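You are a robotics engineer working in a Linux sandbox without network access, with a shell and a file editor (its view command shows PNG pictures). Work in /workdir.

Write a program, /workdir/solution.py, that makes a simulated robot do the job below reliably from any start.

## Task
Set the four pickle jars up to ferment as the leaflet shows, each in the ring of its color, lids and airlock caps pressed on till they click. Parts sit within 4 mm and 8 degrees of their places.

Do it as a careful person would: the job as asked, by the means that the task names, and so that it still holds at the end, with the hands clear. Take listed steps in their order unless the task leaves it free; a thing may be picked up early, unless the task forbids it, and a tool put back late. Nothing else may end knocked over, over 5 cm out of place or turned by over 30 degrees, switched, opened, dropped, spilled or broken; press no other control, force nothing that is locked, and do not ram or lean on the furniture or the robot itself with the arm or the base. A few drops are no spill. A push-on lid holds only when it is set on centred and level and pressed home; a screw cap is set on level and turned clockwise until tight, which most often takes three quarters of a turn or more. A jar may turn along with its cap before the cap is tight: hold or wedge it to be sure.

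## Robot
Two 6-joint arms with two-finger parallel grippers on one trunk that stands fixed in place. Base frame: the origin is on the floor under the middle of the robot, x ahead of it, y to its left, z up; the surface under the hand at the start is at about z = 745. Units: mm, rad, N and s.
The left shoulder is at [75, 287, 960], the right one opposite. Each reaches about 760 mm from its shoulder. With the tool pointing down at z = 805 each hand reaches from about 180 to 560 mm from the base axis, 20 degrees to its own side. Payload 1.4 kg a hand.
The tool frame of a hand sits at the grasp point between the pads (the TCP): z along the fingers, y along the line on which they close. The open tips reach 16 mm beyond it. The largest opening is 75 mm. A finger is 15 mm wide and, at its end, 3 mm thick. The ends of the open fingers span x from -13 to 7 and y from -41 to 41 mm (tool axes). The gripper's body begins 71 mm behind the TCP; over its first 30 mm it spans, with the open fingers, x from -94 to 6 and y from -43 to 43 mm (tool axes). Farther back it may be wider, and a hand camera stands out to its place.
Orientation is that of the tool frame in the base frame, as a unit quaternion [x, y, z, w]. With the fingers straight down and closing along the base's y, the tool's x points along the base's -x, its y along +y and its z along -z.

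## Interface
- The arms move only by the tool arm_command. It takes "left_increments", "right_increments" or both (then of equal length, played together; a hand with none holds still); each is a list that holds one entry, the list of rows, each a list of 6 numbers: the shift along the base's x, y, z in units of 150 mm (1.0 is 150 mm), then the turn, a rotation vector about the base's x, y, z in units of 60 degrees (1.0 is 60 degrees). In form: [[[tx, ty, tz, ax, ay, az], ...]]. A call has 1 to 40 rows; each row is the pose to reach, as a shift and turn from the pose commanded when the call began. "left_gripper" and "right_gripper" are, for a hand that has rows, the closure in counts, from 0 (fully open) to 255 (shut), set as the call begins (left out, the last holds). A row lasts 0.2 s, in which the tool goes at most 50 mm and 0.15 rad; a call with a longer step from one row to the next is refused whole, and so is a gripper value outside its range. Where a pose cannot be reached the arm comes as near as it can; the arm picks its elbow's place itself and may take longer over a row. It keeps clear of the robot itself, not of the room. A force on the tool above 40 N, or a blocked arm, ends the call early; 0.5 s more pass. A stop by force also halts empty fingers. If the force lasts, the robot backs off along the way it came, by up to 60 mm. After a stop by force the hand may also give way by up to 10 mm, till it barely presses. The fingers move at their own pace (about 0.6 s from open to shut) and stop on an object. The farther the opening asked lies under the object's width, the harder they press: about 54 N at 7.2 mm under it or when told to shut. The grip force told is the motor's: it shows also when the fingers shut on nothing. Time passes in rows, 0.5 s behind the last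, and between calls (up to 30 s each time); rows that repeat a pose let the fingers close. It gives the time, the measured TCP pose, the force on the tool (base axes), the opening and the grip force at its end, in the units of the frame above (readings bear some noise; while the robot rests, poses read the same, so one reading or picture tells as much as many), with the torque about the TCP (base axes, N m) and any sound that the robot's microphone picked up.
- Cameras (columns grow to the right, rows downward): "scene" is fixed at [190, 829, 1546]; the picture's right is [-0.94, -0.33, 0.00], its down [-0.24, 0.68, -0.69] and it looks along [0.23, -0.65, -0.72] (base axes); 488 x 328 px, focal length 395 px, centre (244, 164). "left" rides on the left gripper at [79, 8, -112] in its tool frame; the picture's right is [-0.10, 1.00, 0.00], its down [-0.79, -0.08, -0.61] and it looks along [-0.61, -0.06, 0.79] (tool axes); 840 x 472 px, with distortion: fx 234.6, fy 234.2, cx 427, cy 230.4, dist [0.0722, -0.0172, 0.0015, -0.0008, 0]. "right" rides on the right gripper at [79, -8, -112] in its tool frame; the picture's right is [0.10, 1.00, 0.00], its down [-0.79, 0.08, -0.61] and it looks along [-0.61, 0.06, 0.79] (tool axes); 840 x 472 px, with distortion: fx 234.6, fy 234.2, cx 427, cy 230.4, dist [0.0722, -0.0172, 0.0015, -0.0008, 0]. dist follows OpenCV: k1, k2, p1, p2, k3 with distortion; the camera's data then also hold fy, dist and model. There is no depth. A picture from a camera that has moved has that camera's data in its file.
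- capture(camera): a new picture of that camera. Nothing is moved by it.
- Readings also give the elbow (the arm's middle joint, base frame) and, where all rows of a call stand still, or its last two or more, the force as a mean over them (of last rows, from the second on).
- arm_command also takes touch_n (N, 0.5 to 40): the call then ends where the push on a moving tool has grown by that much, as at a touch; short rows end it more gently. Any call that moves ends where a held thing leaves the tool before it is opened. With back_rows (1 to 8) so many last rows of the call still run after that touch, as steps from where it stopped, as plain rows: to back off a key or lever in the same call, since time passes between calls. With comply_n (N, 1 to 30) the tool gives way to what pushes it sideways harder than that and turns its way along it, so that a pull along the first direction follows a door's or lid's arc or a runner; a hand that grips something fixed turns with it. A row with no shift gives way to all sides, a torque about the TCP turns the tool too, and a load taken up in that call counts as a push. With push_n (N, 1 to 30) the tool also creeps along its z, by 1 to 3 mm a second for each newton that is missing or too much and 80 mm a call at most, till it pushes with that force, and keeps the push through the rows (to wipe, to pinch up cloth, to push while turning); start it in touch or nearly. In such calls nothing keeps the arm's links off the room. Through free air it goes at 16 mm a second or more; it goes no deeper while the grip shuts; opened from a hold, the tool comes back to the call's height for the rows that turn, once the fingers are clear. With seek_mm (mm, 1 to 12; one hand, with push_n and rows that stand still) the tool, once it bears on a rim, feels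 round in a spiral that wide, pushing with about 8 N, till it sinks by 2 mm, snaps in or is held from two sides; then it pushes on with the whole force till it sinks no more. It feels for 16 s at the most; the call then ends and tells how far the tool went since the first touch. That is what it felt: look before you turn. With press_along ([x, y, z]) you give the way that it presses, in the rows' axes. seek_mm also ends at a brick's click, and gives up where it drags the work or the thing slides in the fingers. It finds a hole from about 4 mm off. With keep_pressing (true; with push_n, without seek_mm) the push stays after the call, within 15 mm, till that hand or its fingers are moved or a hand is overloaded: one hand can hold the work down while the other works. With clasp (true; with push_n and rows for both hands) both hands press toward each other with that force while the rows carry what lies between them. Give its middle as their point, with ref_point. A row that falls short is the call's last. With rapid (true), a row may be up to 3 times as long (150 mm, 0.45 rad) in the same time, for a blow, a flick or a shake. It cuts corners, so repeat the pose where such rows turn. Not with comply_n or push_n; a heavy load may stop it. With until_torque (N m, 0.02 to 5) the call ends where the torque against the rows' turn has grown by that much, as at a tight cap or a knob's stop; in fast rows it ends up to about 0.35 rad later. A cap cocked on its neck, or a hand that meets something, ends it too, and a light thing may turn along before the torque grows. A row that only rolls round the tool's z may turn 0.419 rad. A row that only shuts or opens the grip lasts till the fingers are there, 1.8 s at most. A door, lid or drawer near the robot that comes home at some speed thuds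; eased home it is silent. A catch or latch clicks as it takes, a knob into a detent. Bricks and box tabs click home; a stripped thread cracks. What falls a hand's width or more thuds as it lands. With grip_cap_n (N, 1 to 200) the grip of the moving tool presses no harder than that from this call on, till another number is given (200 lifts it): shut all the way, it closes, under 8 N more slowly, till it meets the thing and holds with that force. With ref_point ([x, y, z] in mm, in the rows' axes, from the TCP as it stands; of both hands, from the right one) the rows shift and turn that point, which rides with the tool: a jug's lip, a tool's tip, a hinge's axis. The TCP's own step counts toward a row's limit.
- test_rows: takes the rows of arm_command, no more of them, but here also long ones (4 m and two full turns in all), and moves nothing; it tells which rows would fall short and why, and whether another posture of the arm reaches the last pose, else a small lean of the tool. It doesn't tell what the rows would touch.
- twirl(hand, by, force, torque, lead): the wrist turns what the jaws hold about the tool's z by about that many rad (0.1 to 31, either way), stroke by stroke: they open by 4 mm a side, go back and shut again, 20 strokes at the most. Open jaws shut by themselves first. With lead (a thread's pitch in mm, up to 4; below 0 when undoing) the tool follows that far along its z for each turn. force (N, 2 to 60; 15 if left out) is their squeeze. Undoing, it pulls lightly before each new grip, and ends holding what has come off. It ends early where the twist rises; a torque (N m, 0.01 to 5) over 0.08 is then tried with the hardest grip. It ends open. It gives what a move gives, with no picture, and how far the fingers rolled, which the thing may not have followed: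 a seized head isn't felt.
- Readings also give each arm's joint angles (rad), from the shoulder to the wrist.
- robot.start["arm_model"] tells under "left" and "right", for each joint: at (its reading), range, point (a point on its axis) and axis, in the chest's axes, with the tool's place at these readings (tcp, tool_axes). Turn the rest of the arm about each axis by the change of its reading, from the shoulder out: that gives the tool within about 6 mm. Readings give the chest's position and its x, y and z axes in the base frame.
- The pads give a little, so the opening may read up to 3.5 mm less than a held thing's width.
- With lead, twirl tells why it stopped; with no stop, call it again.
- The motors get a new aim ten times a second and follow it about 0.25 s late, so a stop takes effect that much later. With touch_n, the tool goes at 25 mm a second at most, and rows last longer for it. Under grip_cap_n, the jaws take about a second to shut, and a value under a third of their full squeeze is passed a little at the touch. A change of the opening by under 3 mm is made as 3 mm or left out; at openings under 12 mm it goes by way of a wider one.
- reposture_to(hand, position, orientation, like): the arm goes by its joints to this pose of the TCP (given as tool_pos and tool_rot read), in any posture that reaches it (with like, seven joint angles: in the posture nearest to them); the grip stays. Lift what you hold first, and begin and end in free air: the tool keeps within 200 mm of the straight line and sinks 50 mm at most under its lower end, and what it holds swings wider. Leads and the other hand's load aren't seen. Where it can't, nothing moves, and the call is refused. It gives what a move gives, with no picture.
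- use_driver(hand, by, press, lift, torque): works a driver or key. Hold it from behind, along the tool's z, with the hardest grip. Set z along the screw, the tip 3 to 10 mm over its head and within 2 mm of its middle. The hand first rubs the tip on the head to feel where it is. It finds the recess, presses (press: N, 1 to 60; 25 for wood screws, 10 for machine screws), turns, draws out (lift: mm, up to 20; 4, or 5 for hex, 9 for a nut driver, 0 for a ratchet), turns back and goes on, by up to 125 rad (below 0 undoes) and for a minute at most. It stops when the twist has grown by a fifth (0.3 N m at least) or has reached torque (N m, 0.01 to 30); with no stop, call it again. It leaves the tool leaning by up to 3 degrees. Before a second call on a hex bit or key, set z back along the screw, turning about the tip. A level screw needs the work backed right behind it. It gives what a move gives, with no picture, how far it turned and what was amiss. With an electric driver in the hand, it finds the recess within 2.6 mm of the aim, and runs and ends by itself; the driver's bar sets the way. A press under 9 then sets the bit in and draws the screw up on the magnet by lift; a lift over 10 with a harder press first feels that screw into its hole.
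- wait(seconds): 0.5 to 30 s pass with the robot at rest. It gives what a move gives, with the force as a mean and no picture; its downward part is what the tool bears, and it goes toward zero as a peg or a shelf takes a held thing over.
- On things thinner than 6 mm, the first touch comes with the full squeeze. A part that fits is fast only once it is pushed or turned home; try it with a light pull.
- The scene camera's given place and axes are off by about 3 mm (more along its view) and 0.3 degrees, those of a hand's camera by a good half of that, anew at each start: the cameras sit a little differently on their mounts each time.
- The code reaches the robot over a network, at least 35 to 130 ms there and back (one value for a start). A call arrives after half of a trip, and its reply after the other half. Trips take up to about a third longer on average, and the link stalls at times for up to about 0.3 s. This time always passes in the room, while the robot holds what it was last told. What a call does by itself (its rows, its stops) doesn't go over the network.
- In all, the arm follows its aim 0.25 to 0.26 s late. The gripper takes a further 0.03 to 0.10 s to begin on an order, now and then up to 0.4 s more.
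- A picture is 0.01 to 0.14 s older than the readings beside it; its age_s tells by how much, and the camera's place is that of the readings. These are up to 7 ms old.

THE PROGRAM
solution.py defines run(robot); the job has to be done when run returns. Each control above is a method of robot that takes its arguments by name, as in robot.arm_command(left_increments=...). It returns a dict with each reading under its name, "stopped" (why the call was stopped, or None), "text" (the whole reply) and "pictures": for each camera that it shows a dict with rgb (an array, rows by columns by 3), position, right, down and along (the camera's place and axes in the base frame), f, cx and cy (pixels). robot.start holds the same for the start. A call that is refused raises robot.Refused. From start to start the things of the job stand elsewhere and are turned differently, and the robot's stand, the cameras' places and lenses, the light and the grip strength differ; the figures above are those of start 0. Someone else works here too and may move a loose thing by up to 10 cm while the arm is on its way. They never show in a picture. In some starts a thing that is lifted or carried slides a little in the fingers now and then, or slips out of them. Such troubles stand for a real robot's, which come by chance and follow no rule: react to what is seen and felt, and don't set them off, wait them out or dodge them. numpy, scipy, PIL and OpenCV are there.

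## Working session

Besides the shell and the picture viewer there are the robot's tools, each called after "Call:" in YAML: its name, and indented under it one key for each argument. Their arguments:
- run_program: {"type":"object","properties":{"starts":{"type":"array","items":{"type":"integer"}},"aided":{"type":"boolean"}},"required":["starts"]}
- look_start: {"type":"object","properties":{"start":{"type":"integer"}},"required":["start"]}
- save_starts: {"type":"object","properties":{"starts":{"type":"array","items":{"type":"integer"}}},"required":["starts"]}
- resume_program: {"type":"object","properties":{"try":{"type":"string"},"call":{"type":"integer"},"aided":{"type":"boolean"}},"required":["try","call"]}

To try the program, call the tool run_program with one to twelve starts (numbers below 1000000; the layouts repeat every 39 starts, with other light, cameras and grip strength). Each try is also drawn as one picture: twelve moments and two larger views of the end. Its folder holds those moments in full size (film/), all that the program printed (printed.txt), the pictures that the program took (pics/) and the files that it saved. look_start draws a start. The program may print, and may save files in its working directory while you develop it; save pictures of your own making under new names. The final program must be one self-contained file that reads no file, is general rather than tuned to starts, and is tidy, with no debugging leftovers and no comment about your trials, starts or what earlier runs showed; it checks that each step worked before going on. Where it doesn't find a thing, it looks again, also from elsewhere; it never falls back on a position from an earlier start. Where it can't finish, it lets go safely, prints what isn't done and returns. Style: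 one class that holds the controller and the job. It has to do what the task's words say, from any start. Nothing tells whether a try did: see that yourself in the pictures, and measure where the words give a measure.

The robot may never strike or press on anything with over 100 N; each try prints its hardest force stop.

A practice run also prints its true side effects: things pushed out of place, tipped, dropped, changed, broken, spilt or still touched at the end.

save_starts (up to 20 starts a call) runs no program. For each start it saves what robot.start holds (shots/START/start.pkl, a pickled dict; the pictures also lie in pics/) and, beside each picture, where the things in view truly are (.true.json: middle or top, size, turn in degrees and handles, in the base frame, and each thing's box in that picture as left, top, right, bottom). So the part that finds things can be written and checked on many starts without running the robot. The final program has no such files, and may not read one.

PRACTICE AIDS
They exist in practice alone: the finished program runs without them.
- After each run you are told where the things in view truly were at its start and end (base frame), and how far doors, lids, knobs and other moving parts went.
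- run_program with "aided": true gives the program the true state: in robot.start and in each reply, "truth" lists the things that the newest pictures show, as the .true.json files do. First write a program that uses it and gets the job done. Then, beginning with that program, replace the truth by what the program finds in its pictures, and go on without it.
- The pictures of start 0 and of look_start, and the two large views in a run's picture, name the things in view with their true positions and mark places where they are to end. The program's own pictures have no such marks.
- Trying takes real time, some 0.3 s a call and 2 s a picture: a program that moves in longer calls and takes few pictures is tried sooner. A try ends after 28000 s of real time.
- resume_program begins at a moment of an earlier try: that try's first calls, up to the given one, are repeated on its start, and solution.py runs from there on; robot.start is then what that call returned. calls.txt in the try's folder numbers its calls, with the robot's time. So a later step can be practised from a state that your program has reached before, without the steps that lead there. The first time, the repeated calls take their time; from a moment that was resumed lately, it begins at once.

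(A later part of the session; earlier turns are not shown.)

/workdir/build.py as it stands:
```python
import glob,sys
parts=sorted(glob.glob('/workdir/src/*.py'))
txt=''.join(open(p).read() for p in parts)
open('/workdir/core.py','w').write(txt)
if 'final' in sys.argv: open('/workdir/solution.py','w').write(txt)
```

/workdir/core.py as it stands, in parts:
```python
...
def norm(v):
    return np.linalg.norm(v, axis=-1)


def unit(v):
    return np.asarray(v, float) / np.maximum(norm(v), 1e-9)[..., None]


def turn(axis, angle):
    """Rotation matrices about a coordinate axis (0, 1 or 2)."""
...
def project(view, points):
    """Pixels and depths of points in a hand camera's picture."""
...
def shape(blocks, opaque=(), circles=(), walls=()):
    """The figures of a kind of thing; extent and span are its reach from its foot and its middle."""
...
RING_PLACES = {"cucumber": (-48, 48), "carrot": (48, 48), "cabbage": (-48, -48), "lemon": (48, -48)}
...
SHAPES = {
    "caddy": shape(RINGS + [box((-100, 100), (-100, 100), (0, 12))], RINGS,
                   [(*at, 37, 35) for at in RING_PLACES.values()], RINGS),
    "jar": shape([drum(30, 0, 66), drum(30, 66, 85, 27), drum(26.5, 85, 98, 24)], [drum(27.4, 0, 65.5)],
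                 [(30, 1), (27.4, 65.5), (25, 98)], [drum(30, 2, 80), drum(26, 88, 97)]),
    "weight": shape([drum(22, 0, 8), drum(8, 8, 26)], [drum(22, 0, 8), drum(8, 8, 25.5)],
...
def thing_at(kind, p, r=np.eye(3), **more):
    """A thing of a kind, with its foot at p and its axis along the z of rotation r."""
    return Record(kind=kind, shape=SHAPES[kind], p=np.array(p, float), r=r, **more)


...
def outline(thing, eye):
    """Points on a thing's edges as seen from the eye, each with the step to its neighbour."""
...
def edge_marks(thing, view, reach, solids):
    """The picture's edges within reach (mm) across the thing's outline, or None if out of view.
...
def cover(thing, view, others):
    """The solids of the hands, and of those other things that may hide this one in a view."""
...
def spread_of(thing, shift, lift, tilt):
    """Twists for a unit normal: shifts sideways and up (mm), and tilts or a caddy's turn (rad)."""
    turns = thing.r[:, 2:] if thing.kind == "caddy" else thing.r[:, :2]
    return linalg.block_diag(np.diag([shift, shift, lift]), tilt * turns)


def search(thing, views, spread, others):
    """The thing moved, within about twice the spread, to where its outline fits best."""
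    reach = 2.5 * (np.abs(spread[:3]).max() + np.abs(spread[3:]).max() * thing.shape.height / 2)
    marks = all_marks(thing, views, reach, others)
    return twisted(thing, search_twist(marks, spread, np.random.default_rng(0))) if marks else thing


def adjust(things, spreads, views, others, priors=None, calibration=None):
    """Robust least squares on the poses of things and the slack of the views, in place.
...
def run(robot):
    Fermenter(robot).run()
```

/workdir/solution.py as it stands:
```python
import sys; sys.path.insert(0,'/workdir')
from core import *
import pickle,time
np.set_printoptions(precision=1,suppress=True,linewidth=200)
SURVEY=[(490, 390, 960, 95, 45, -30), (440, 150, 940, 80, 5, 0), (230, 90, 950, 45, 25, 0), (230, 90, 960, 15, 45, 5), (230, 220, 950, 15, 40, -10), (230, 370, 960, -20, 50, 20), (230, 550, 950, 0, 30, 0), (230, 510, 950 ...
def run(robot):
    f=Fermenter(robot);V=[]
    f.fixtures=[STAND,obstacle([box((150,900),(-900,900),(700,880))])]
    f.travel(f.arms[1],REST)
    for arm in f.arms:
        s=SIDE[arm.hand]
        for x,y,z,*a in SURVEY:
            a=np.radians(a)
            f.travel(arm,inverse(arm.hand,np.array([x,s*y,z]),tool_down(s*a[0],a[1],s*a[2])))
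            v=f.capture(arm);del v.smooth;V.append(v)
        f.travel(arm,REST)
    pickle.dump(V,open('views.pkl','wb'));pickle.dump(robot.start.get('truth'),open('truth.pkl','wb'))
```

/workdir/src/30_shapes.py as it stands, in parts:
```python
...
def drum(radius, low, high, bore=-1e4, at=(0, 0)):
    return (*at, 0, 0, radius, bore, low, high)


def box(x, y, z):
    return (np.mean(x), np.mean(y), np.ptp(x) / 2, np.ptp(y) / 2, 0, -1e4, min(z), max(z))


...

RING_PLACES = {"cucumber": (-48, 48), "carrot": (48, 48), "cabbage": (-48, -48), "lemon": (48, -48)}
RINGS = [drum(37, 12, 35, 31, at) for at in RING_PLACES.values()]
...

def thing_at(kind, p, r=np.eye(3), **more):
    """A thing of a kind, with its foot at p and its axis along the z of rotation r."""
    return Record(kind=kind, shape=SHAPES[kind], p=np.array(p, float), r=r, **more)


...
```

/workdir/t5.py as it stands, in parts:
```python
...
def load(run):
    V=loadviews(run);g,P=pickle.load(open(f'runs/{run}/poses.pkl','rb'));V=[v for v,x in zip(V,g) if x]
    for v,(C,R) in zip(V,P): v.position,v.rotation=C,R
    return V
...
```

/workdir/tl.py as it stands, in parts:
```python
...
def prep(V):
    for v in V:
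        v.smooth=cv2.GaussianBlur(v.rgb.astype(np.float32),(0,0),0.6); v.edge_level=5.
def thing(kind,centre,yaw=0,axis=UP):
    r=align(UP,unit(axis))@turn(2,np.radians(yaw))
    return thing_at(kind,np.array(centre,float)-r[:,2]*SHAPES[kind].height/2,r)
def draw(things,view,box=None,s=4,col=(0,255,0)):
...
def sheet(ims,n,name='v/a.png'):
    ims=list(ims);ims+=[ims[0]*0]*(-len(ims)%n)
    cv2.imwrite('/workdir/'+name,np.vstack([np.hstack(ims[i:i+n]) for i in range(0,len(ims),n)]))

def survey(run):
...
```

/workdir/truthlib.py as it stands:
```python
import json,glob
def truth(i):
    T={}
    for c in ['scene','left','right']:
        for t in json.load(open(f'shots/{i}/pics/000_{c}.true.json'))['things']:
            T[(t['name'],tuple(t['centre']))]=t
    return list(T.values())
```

```bash
cd /workdir && export OMP_NUM_THREADS=1 && cat > t12.py <<'E'
from tl import *
from truthlib import truth
def truth_anchored(run):
    V,cal=survey(run)
    T0=truth(int(run.split('start')[1])%39)
    T=[thing(x['name'].split()[-1],x['centre'],x['yaw']) for x in T0 if x['tilt']==0]
    for t in T: t.p[2]=round(t.p[2]/5)*5
    t=T[0]
    for sp in (7,3,1.5): t=search(t,V,np.diag([sp,sp,sp,.002*sp,.002*sp,.003*sp]),[])
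    G=t.r@T[0].r.T;F=[t]
    for t0 in T[1:]:
        u=thing_at(t0.kind,t.p+G@(t0.p-T[0].p))
        for sp in (4,1.5): u=search(u,V,spread_of(u,sp,sp,.01),[])
        F.append(u)
    # free gauge: add common shift / yaw columns
    ex=np.zeros((48,4))
    for a,s in ((0,1),(24,-1)):
        ex[a+18,0]=ex[a+19,1]=ex[a+20,2]=15;ex[a+23,3]=.03;ex[a+18,3]=-.03*300*s
    cal.doubt=np.linalg.cholesky(cal.doubt@cal.doubt.T+ex@ex.T)
    for rep in range(3): S=adjust(F,[np.diag([.3,.3,.1,.001,.001,.02])]+[spread_of(u,.3,.1,.002) for u in F[1:]],V,[],T,cal)
    print(run,'res',np.array([norm(a.p-b.p) for a,b in zip(F,T)]).round(1))
    for h,e in cal.errors.items(): print('  ',(e.reshape(4,6)*np.array([[1e3]*6,[1e3]*6,[1,1,1,1e3,1e3,1e3],[1,1,1,1e3,1e3,1e3]])).ravel().round(1))
    T[0].r=F[0].r
    return V,T
if __name__=='__main__':
    D=[truth_anchored(f'012_start{s}') for s in (25,32,23,33,14,22,26,38,4)]
    for V,T in D:
        for v in V: del v.smooth
    pickle.dump(D,open('anch.pkl','wb'))
E
python3 t12.py
cat > t13.py <<'E'
from tl import *
import core,copy
D=pickle.load(open('anch.pkl','rb'))
for V,T in D:
    prep(V)
    for t in T: t.shape=SHAPES[t.kind]
def feat(kind,circles,walls):
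    M=[]
    for V,T in D:
        for t in T:
            if t.kind!=kind: continue
            for c in (circles or walls):
              def mk(dr,dh):
                u=copy.copy(t);u.shape=copy.copy(t.shape);u.shape.circles=[(c[0],c[1],c[2],c[3])] if circles else [];u.shape.walls=[c] if walls else [];return u
              u=mk(0,0)
              for v in V:
                if norm(v.position-t.p)>340: continue
                try: pts,_=outline(u,v.position)
                except Exception: continue
                m=edge_marks(u,v,2,cover(t,v,T))
                if m is None: continue
                uv=project(v,pts)[0];k=np.argmin(norm(m.pixels[:,None]-uv),1);loc=(pts[k]-t.p)@t.r;rad=unit((loc-[c[0],c[1],0])*[1,1,0])@t.r.T
                M.append((m,np.c_[(m.slope[:,:3]*rad).sum(1),m.slope[:,2]*bool(circles)]))
    x=np.zeros(2)
    for blur in (1.5,1.2,1,.8,.7,.7,.7):
        h=np.eye(2);g=np.zeros(2);tot=0;n=0
        for m,A in M:
            near=np.exp(-.5*(((A@x)[:,None]-m.where)/blur)**2)*m.strength;t=near.sum(1);w=m.weight*t/(t+.25);h+=A.T@(A*w[:,None]);g+=A.T@(w*(near*m.where).sum(1)/(t+1e-9));tot+=m.weight@near.max(1);n+=m.weight.sum()
        x=np.linalg.solve(h,g)
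    c=(circles or walls)[0];print(kind,'circle' if circles else 'wall',c[2:] if circles else (c[4],c[6],c[7]),'d',x,'sup %.2f'%(tot/n))
for kind,s in SHAPES.items():
    if kind=='caddy': feat(kind,s.circles,[]);feat(kind,[],list(s.walls));continue
    for c in s.circles: feat(kind,[c],[])
    for w in s.walls: feat(kind,[],[w])
E
python3 t13.py
```

```text
012_start25 res [0.5 0.5 0.2 0.2 0.9 0.3 0.2 0.2 0.3 0.1 0.7 0.4 0.3 0.5 0.3]
   [  0.1   2.5   0.2  24.4   3.2  28.8   0.    0.3  -0.8   3.2  16.    0.   -3.5  -1.    0.3  -2.6   2.2   0.3   5.    0.1  -6.8  -4.  -18.    2.7]
   [  2.7   1.2  18.3   6.3  16.9 100.7   0.    1.    0.1   8.   13.    0.   -1.7   1.9  -0.7  -0.4   0.   -0.6   5.7  -3.5  -3.    1.3 -20.    2.8]
012_start32 res [0.3 0.4 0.3 0.1 0.4 0.3 0.7 0.2 0.1 0.1 0.5 0.4]
   [  7.2   7.2   1.6 -15.4 -21.2   4.9   0.    1.    0.3   6.1  17.9   0.    1.   -1.   -4.5  -2.1  -0.1   0.5  -4.4   1.4  -1.9  -1.5 -23.8  14.7]
   [-11.8   1.5  22.2   3.1   8.5 -52.3   0.    0.9   0.2   4.5  13.7   0.    0.2   0.6  -1.8  -1.    1.3  -0.4   7.9   2.6  -5.    5.2 -23.8  14.6]
012_start23 res [0.2 0.2 0.2 0.4 0.1 0.1 0.1 0.2 0.4 0.1 0.5 0.2]
   [ -4.6  12.4   1.9   5.9 -30.2  -0.    0.    0.4  -0.5   3.1  13.4   0.    0.6   1.1  -5.    0.2   1.9  -0.6   1.5   3.1  -4.4  -5.8 -26.7   5.2]
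   [ -1.5   1.7  21.6   3.1  13.1 -11.8   0.    1.2  -0.3   7.9  15.2   0.    0.4  -0.6  -4.2   1.4   0.1   0.3   5.3   0.1  -3.5   1.2 -24.1   5.1]
012_start33 res [0.4 0.6 0.1 0.2 0.5 0.5 0.1 0.4 0.2 0.3 0.2 0.3]
   [-16.2  12.6   8.3  38.2  22.   28.3   0.    0.7  -0.4   6.6  14.6   0.   -1.    0.3  -0.5  -0.2  -0.1  -0.3  10.5  -2.2  -8.3  -6.8 -31.9 -19.4]
   [ 15.5   7.2  -0.2 -17.3 -10.2  15.6   0.    1.3  -0.4   6.5  17.1   0.   -1.6   1.5   0.1   0.7  -1.5  -0.6  -6.1  -1.   -5.6  -1.6 -23.5 -19.4]
012_start14 res [0.4 0.2 0.4 0.4 0.3 0.1 0.3 0.2 0.1 0.2]
   [14.9 -6.1 -4.4 13.5  2.8 -4.8  0.   0.9  0.9  3.9 10.   0.   1.   1.5 -2.8 -2.8 -0.8 -0.7  1.5 -1.  -3.6 -1.8 -6.  16.7]
   [ -1.8  -0.3   6.5  52.3  26.5  56.9   0.    0.4  -0.1   5.5  13.5   0.    0.9   0.8  -4.8   0.7  -0.8  -0.2  14.7  -2.2  -9.6   2.8 -17.7  16.9]
012_start22 res [0.6 0.3 0.5 0.3 0.8 0.1 0.2 0.6 0.2 0.1 0.5]
   [ 14.6  14.1  14.1 -53.2   3.5  56.2   0.    1.4  -1.7   4.1  26.7   0.   -1.5   1.3   0.2  -3.   -1.9  -0.9 -11.6  -0.6  -2.   -5.6 -34.8  18.8]
   [-25.5   8.8   8.2  15.2 -25.4 -31.2   0.    0.7   0.3   3.6  10.9   0.   -3.1  -0.6  -0.4   0.1  -1.4   0.3   5.4   0.4  -4.5  -1.9 -24.6  18.6]
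012_start26 res [0.2 0.5 0.2 0.2 0.7 0.5 0.4 0.3 0.1 0.4 0.3 0.1 0.4]
   [-32.4  -1.1  13.2  76.1 -18.2  19.6   0.    0.7  -0.7   4.4  11.    0.    0.1  -1.   -1.1  -1.8   0.7   0.3  18.1   2.9  -9.4  -3.6 -18.6 -25.9]
   [ 30.4   1.4   7.3 -34.   -0.1  39.9   0.    1.1  -0.6   0.1   4.    0.   -0.6   3.1  -2.1   7.8   4.1  -1.   -7.2  -3.9  -9.1   2.6 -30.7 -25.9]
012_start38 res [0.6 0.5 0.3 0.  0.4 0.1 0.  0.5 0.5 0.1 0.2 0.2 0.  0.3 0.2]
   [ 14.   -6.2  -2.6 -27.9 -36.2 -20.9   0.    1.2  -0.7   2.1   7.8   0.    0.4   0.7  -2.4   0.6   0.9  -0.3  -9.6   2.1  -4.5   0.9 -12.8  26.3]
   [-31.4  -1.    9.9  50.6 -12.3  14.1   0.    0.5  -0.3   5.7  17.7   0.   -2.5   0.3  -2.    1.2  -4.7   0.1  13.2  -2.4  -7.8  -3.1 -14.   25.9]
012_start4 res [0.4 0.4 0.1 0.1 0.9 0.3 0.1 0.  0.1 0.3 0.3 0.4 0.3]
   [ 16.2   3.4   5.7 -10.6   3.4   6.2   0.    0.4  -0.3   2.8  13.5   0.   -2.   -1.6  -3.    2.4   1.4   0.7  -2.9  -0.   -4.1  -2.  -19.2  16.6]
   [ -7.   -1.5  14.4  33.6  37.9 -43.4   0.    0.8  -1.1   9.6  25.2   0.   -1.9   1.3   0.6  -3.2  -5.4  -0.8  10.7   4.7  -3.6   2.7 -12.   16.7]
caddy circle (37, 35) d [-0.48 -0.15] sup 0.42
caddy wall (np.int64(37), np.int64(12), np.int64(35)) d [-0.28  0.  ] sup 0.35
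jar circle (30, 1) d [0.13 1.24] sup 0.61
jar circle (27.4, 65.5) d [ 0.12 -0.03] sup 0.50
jar circle (25, 98) d [0.22 0.26] sup 0.40
jar wall (np.float64(30.0), np.float64(2.0), np.float64(80.0)) d [-0.52  0.  ] sup 0.48Traceback (most recent call last):
  File "/workdir/t13.py", line 34, in <module>
    for w in s.walls: feat(kind,[],[w])
                      ~~~~^^^^^^^^^^^^^
  File "/workdir/t13.py", line 30, in feat
    c=(circles or walls)[0];print(kind,'circle' if circles else 'wall',c[2:] if circles else (c[4],c[6],c[7]),'d',x,'sup %.2f'%(tot/n))
                                                                                                                                ~~~^~
ZeroDivisionError: division by zero
```

```bash
cd /workdir && export OMP_NUM_THREADS=1 && python3 - <<'E'
s=open('t13.py').read()
s=s.replace("c[2:] if circles else (c[4],c[6],c[7])","c[2:] if circles else c[[4,6,7]]").replace("(tot/n))","(tot/(n+1e-9)),int(n))")
s=s.replace("for kind,s in SHAPES.items():","import inspect\nexec(inspect.getsource(core.edge_marks).replace('keep.sum() >= 8','keep.sum() >= 2').replace('keep.sum() < 8','keep.sum() < 2'))\nfor kind,s in SHAPES.items():")
s+='''
feat('caddy',[(*at,31,35) for at in RING_PLACES.values()],[])
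feat('caddy',[(*at,33.5,35) for at in RING_PLACES.values()],[])
feat('caddy',[(*at,36.5,12) for at in RING_PLACES.values()],[])
feat('caddy',[(*at,36.5,10) for at in RING_PLACES.values()],[])
feat('lid',[(0,0,6,26)],[])
feat('lid',[(0,0,30,10)],[])
feat('airlock',[(0,0,15,20)],[])
feat('airlock',[(0,0,8.7,50)],[])
'''
open('t13.py','w').write(s)
E
python3 t13.py; python3 - <<'E'
from tl import *
D=pickle.load(open('anch.pkl','rb'));ims=[]
for i in (0,4):
  V,T=D[i]
  for kind in ('caddy','jar','airlock','weight','lid'):
    t=[t for t in T if t.kind==kind][0]
    c=t.p+(t.r@[48,48,20] if kind=='caddy' else [0,0,t.shape.height/2])
    vs=sorted([v for v in V if project(v,c)[1]>0 and 40<project(v,c)[0][0]<800 and 40<project(v,c)[0][1]<430 and v.free[int(project(v,c)[0][1]),int(project(v,c)[0][0])]],key=lambda v:project(v,c)[1])
    v=vs[0];w={'caddy':50,'jar':65,'airlock':42,'weight':32,'lid':40}[kind]*240/project(v,c)[1]
    ims.append(draw([t],v,(project(v,c)[0],w),380))
sheet(ims,5)
E
```

```text
caddy circle (37, 35) d [-0.48 -0.15] sup 0.42 1430
caddy wall [37 12 35] d [-0.42  0.  ] sup 0.37 176
jar circle (30, 1) d [0.13 1.26] sup 0.60 124
jar circle (27.4, 65.5) d [0.13 0.  ] sup 0.50 320
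jar circle (25, 98) d [0.22 0.26] sup 0.40 403
jar wall [30.  2. 80.] d [-0.52  0.  ] sup 0.48 228
jar wall [26. 88. 97.] d [-0.37  0.  ] sup 0.40 52
weight circle (22, 0) d [0.01 0.62] sup 0.62 820
weight circle (22, 8) d [-0.09 -0.53] sup 0.68 1434
weight circle (8, 25.5) d [-0.23 -2.55] sup 0.52 627
weight wall [22.  0.  8.] d [0.02 0.  ] sup 0.65 110
weight wall [ 8.  9. 25.] d [-0.83  0.  ] sup 0.55 238
lid circle (30, 0) d [-0.64  0.13] sup 0.48 21
lid circle (30, 13) d [0.19 0.06] sup 0.90 37
lid circle (12.7, 13) d [-0.51  0.5 ] sup 0.90 10
lid circle (12.7, 26) d [-0.14 -0.11] sup 0.69 18
lid wall [30.  0. 13.] d [-0.14  0.  ] sup 0.91 3
lid wall [12.7 13.  26. ] d [-0.04  0.  ] sup 0.96 3
airlock circle (14.5, 60) d [0.22 0.02] sup 0.57 696
airlock wall [15. 21. 59.] d [-0.2  0. ] sup 0.60 492
airlock wall [ 4.  0. 11.] d [0.73 0.  ] sup 0.38 109
airlock wall [ 8.7 26.  48. ] d [0.31 0.  ] sup 0.49 282
cap circle (18, 0) d [-0.14  0.28] sup 0.72 137
cap circle (18, 11.7) d [-0.55 -0.02] sup 0.73 311
cap wall [18.   0.  11.7] d [-0.61  0.  ] sup 0.59 39
caddy circle (31, 35) d [0.32 0.25] sup 0.42 1239
caddy circle (33.5, 35) d [-1.65  0.84] sup 0.38 1324
caddy circle (36.5, 12) d [0.05 3.63] sup 0.33 482
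caddy circle (36.5, 10) d [-0.1   0.26] sup 0.21 529
lid circle (6, 26) d [-0.3  -0.03] sup 0.48 8
lid circle (30, 10) d [-0.28  1.3 ] sup 0.82 25
airlock circle (15, 20) d [-0.37  0.33] sup 0.45 630
airlock circle (8.7, 50) d [-0.25 -0.42] sup 0.54 455
```

View /workdir/v/a.png

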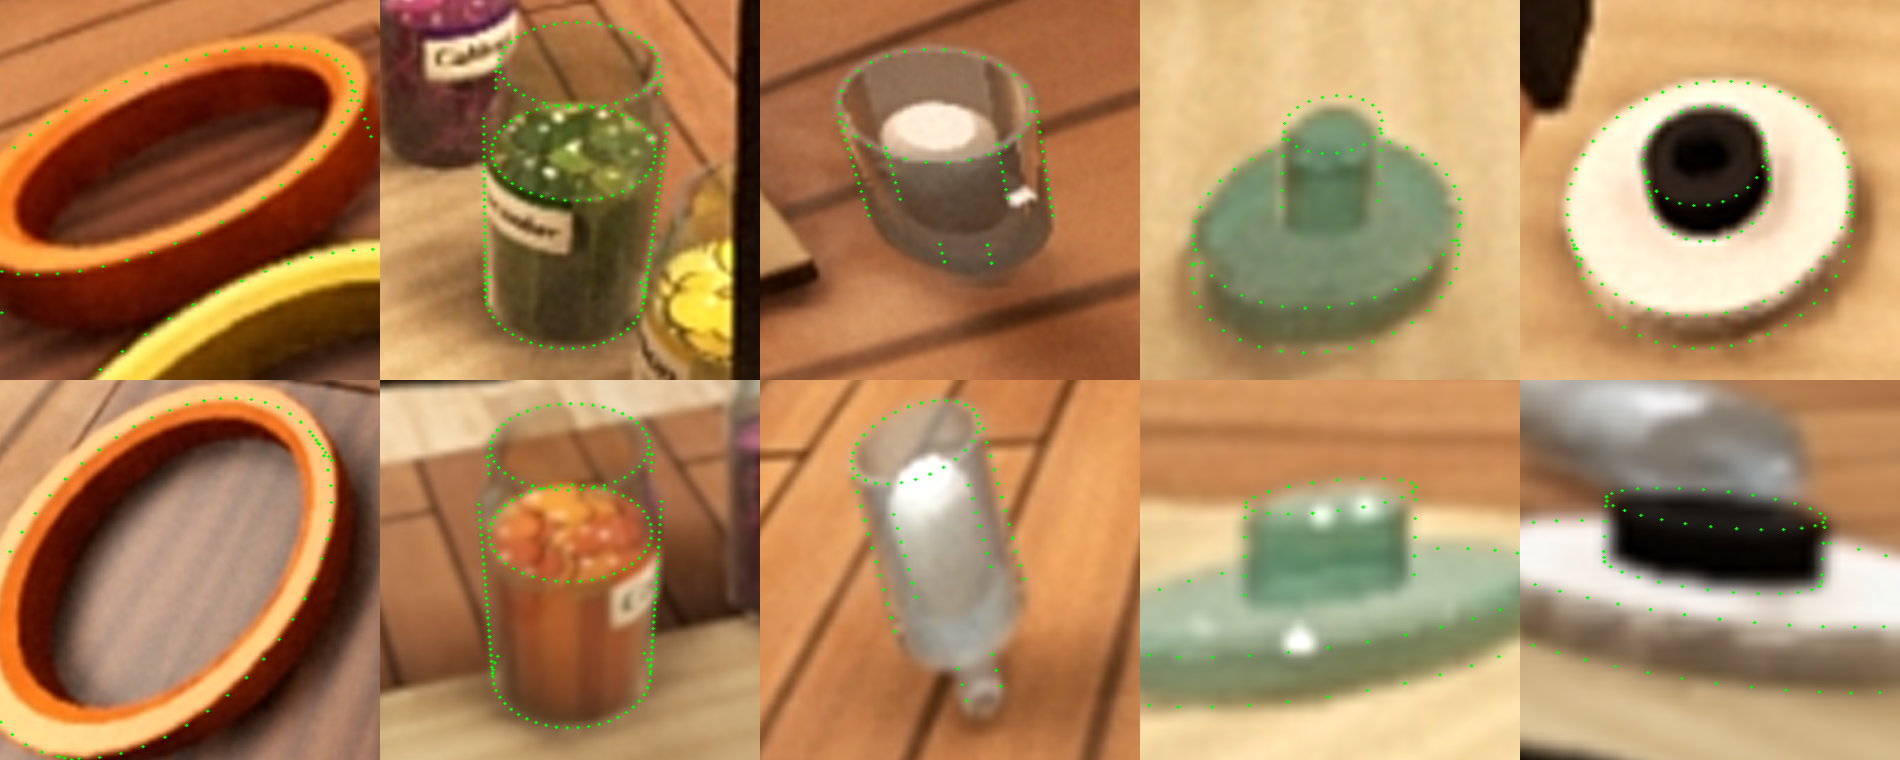

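```bash
cd /workdir && export OMP_NUM_THREADS=1 && cat > t14.py <<'E'
from tl import *
from truthlib import truth
D=pickle.load(open('anch.pkl','rb'));ims=[]
for (V,T),st in list(zip(D,(25,32,23,33,14,22,26,38,4)))[::2]:
    t=T[0];yaw=truth(st)[0]['yaw'];print(st,yaw,np.degrees(np.arctan2(t.r[1,0],t.r[0,0])));R=turn(2,np.radians(yaw))
    g=np.arange(-110,110,.5);P=np.stack(np.broadcast_arrays(g[None],-g[:,None],35.),-1)@R.T+t.p
    A=[]
    for v in V:
        uv,d=project(v,P);uv=uv.astype(np.float32);ok=(d>0)&(cv2.remap(v.free,uv,None,0)>0)
        if norm(v.position-t.p)<450: A.append(np.where(ok[...,None],cv2.remap(v.rgb,uv,None,1).astype(float),np.nan))
    im=np.nan_to_num(np.nanmedian(A,0)).astype(np.uint8)[...,::-1].copy()
    for at in RING_PLACES.values():
        for r in (31,37):
            for a in np.arange(0,6.28,.15): cv2.circle(im,(int((at[0]+r*np.cos(a)+110)*16),int((110-at[1]+r*np.sin(a))*16)),4,(255,255,255),-1,cv2.LINE_AA,3)
    ims.append(cv2.resize(im,None,fx=1.4,fy=1.4))
sheet(ims[:3],3)
E
python3 t14.py 2>&1 | grep -v -i warn
```

```text
  im=np.nan_to_num(np.nanmedian(A,0)).astype(np.uint8)[...,::-1].copy()
25 -90.0 -90.25956725573695
23 -94.0 -93.51607486303237
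14 -85.0 -84.79454299827415
26 -102.0 -101.41962093105779
4 -160.0 -159.1415236237278
```

View /workdir/v/a.png

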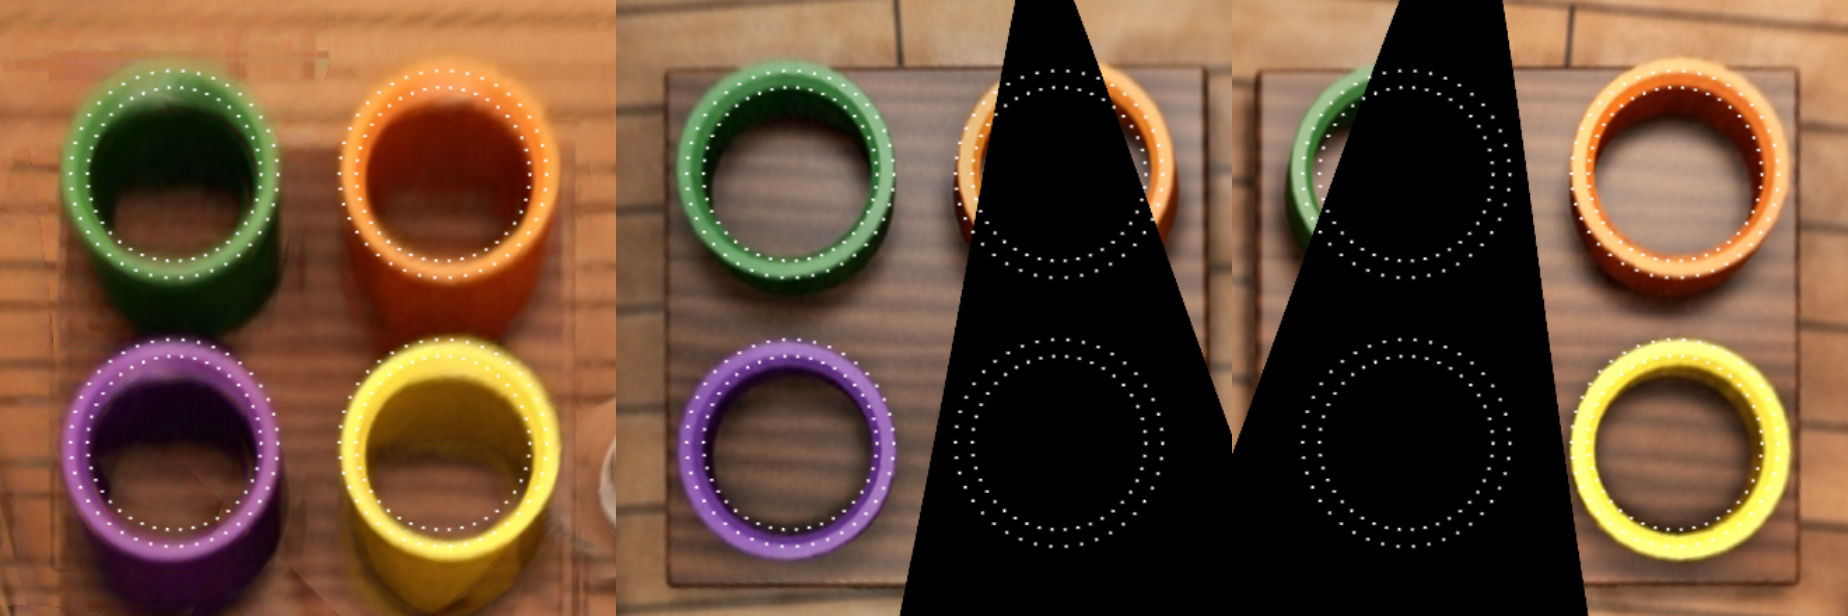

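```bash
cd /workdir && export OMP_NUM_THREADS=1 && python3 - <<'E'
s=open('src/30_shapes.py').read()
a=s.index('RING_PLACES =');b=s.index('def thing_at')
s=s[:a]+'''RING_PLACES = {"cucumber": (-50, 50), "carrot": (50, 50), "cabbage": (-50, -50), "lemon": (50, -50)}
RINGS = [drum(39, 12, 35, 32, at) for at in RING_PLACES.values()]
SHAPES = {
    "caddy": shape(RINGS + [box((-100, 100), (-100, 100), (0, 12))], RINGS,
                   [(*at, radius, 35) for at in RING_PLACES.values() for radius in (34, 39)], RINGS),
    "jar": shape([drum(30, 0, 66), drum(30, 66, 85, 27), drum(26, 85, 98, 24)], [drum(27.4, 0, 65.5)],
                 [(30, 2), (27.5, 65.5), (25.2, 98)], [drum(29.6, 3, 78), drum(25.7, 88, 97)]),
    "weight": shape([drum(22, 0, 8), drum(7.5, 8, 26)], [drum(22, 0.6, 7.5), drum(7.2, 8, 23.5)],
                    [(22, 0.6), (22, 7.5), (7.4, 23.5)], [drum(22, 0, 8), drum(7.2, 9, 23)]),
    "lid": shape([drum(30, 0, 13), drum(12.7, 13, 26)], [drum(29.6, 0, 13), drum(12.4, 13, 26)],
                 [(29.6, 0), (30, 13), (12.4, 13.3), (12.6, 26)], [drum(30, 0, 13), drum(12.6, 13, 26)]),
    "airlock": shape([drum(4.5, 0, 14), drum(10, 14, 20), drum(15, 20, 60)], [],
                     [(14.7, 60), (8.5, 49.5)], [drum(14.8, 21, 59), drum(4.7, 0, 11), drum(9, 26, 48)]),
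    "cap": shape([drum(18, 0, 12)], [drum(17.5, 0.3, 11.7)], [(17.8, 0.3), (17.5, 11.7)], [drum(17.6, 0, 11.7)]),
}


'''+s[b:]
open('src/30_shapes.py','w').write(s)
s=open('t13.py').read()
s=s[:s.index("\nfeat('caddy',[(*at,31,35)")].replace('>340','>460').replace("feat(kind,s.circles,[]);","feat(kind,s.circles[::2],[]);feat(kind,s.circles[1::2],[]);")
s+='''
feat('caddy',[(*at,39,12) for at in RING_PLACES.values()],[])
feat('caddy',[(*at,39,9) for at in RING_PLACES.values()],[])
'''
open('t13.py','w').write(s)
E
python3 build.py; python3 t12.py | grep -v res | cut -c60-200; python3 t13.py
```

```text
 4.4  15.6   0.   -3.7  -1.    0.8  -1.6   2.3   0.3   4.5   0.6  -5.8  -2.3 -18.8   2.2]
 8.9  12.8   0.   -2.1   1.6  -0.5  -0.9   0.5  -0.5   5.3  -3.5  -2.3   0.8 -20.1   2.3]
 5.6  18.5   0.    0.9  -0.8  -3.9  -2.    0.5   0.4  -4.4   1.2  -2.   -2.1 -23.8  14.1]
 5.1  14.8   0.    0.7   0.6  -1.2  -1.7   1.6  -0.4   7.4   3.2  -3.7   4.4 -23.3  14. ]
 3.2  13.1   0.    0.8   1.2  -5.1   1.3   3.   -0.6   1.8   3.1  -2.2  -4.4 -23.7   5.1]
 8.2  16.9   0.    0.3  -0.6  -3.6   1.1   0.4   0.3   5.2   0.2  -1.6   1.7 -21.2   5. ]
 5.3  11.5   0.   -0.4   0.2  -1.6  -0.3   2.7  -0.2  11.3  -0.3  -6.1  -6.1 -29.3 -20.4]
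 5.7  18.1   0.   -1.7   1.5   0.3   1.1  -0.9  -0.5  -6.1  -0.7  -5.8  -0.4 -22.  -20.4]
 0.   0.8  1.8 -2.4 -2.8 -0.3 -0.8  2.  -1.  -3.3 -2.1 -5.  16. ]
 5.5  14.    0.    0.9   1.   -4.3  -0.1  -0.8  -0.3  14.6  -1.6  -8.5   1.9 -15.4  16.2]
 5.   27.5   0.   -1.8   1.2   0.5  -2.9  -1.8  -0.8 -11.8  -0.3  -1.2  -5.8 -34.4  18.5]
 3.5  11.4   0.   -3.4  -0.6  -0.1  -0.3  -1.2   0.3   5.    0.5  -4.2  -2.1 -24.2  18.4]
 6.8  12.2   0.   -0.6  -0.1  -1.1  -0.7   1.6  -0.2  18.6   2.   -6.1  -1.6 -15.5 -26.1]
 0.1   3.7   0.   -0.7   2.6  -2.2   6.6   4.8  -0.8  -6.3  -3.3  -7.2   2.  -26.8 -26.1]
 2.3   7.9   0.   -0.1   1.1  -2.6   0.5   1.2  -0.6  -9.4   1.6  -4.5   0.7 -13.1  25.9]
 5.5  18.    0.   -2.3  -0.2  -2.1   0.6  -4.4   0.3  13.4  -1.7  -7.8  -3.5 -14.7  25.6]
 4.   14.2   0.   -2.   -1.2  -2.7   2.5   0.4   0.5  -2.4  -0.1  -2.6  -2.4 -17.9  15.8]
10.1  27.6   0.   -1.9   1.3   1.1  -3.1  -5.7  -0.7  10.5   4.8  -1.9   2.9 -12.2  16. ]
caddy circle (34, 35) d [-0.45  0.76] sup 0.56 4731
caddy circle (39, 35) d [-0.16 -0.16] sup 0.73 5333
caddy wall [39 12 35] d [-0.44  0.  ] sup 0.58 950
jar circle (30, 2) d [-0.   -0.05] sup 0.51 1117
jar circle (27.5, 65.5) d [-0.02 -0.2 ] sup 0.60 1710
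jar circle (25.2, 98) d [0.39 0.1 ] sup 0.43 1534
jar wall [29.6  3.  78. ] d [-0.27  0.  ] sup 0.50 1480
jar wall [25.7 88.  97. ] d [0.11 0.  ] sup 0.50 199
weight circle (22, 0.6) d [-0.36 -0.3 ] sup 0.63 3393
weight circle (22, 7.5) d [-0.18  0.34] sup 0.69 5490
weight circle (7.4, 23.5) d [ 0.3  -0.33] sup 0.63 2138
weight wall [22.  0.  8.] d [-0.19  0.  ] sup 0.67 619
weight wall [ 7.2  9.  23. ] d [0.13 0.  ] sup 0.69 1117
lid circle (29.6, 0) d [-0.29  0.03] sup 0.49 155
lid circle (30, 13) d [0.04 0.04] sup 0.80 268
lid circle (12.4, 13.3) d [0.06 0.85] sup 0.89 62
lid circle (12.6, 26) d [-0.09 -0.05] sup 0.69 112
lid wall [30.  0. 13.] d [-0.39  0.  ] sup 0.78 34
lid wall [12.6 13.  26. ] d [0.05 0.  ] sup 0.86 26
airlock circle (14.7, 60) d [ 0.1  -0.03] sup 0.55 2141
airlock circle (8.5, 49.5) d [ 0.45 -0.32] sup 0.49 1404
airlock wall [14.8 21.  59. ] d [-0.04  0.  ] sup 0.61 1786
airlock wall [ 4.7  0.  11. ] d [-0.1  0. ] sup 0.53 480
airlock wall [ 9. 26. 48.] d [0.07 0.  ] sup 0.50 1037
cap circle (17.8, 0.3) d [-0.07  0.44] sup 0.77 696
cap circle (17.5, 11.7) d [ 0.03 -0.46] sup 0.75 1315
cap wall [17.6  0.  11.7] d [0.12 0.  ] sup 0.80 242
caddy circle (39, 12) d [-0.55  3.18] sup 0.58 2330
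caddy circle (39, 9) d [-0.93 -1.55] sup 0.29 2275
```

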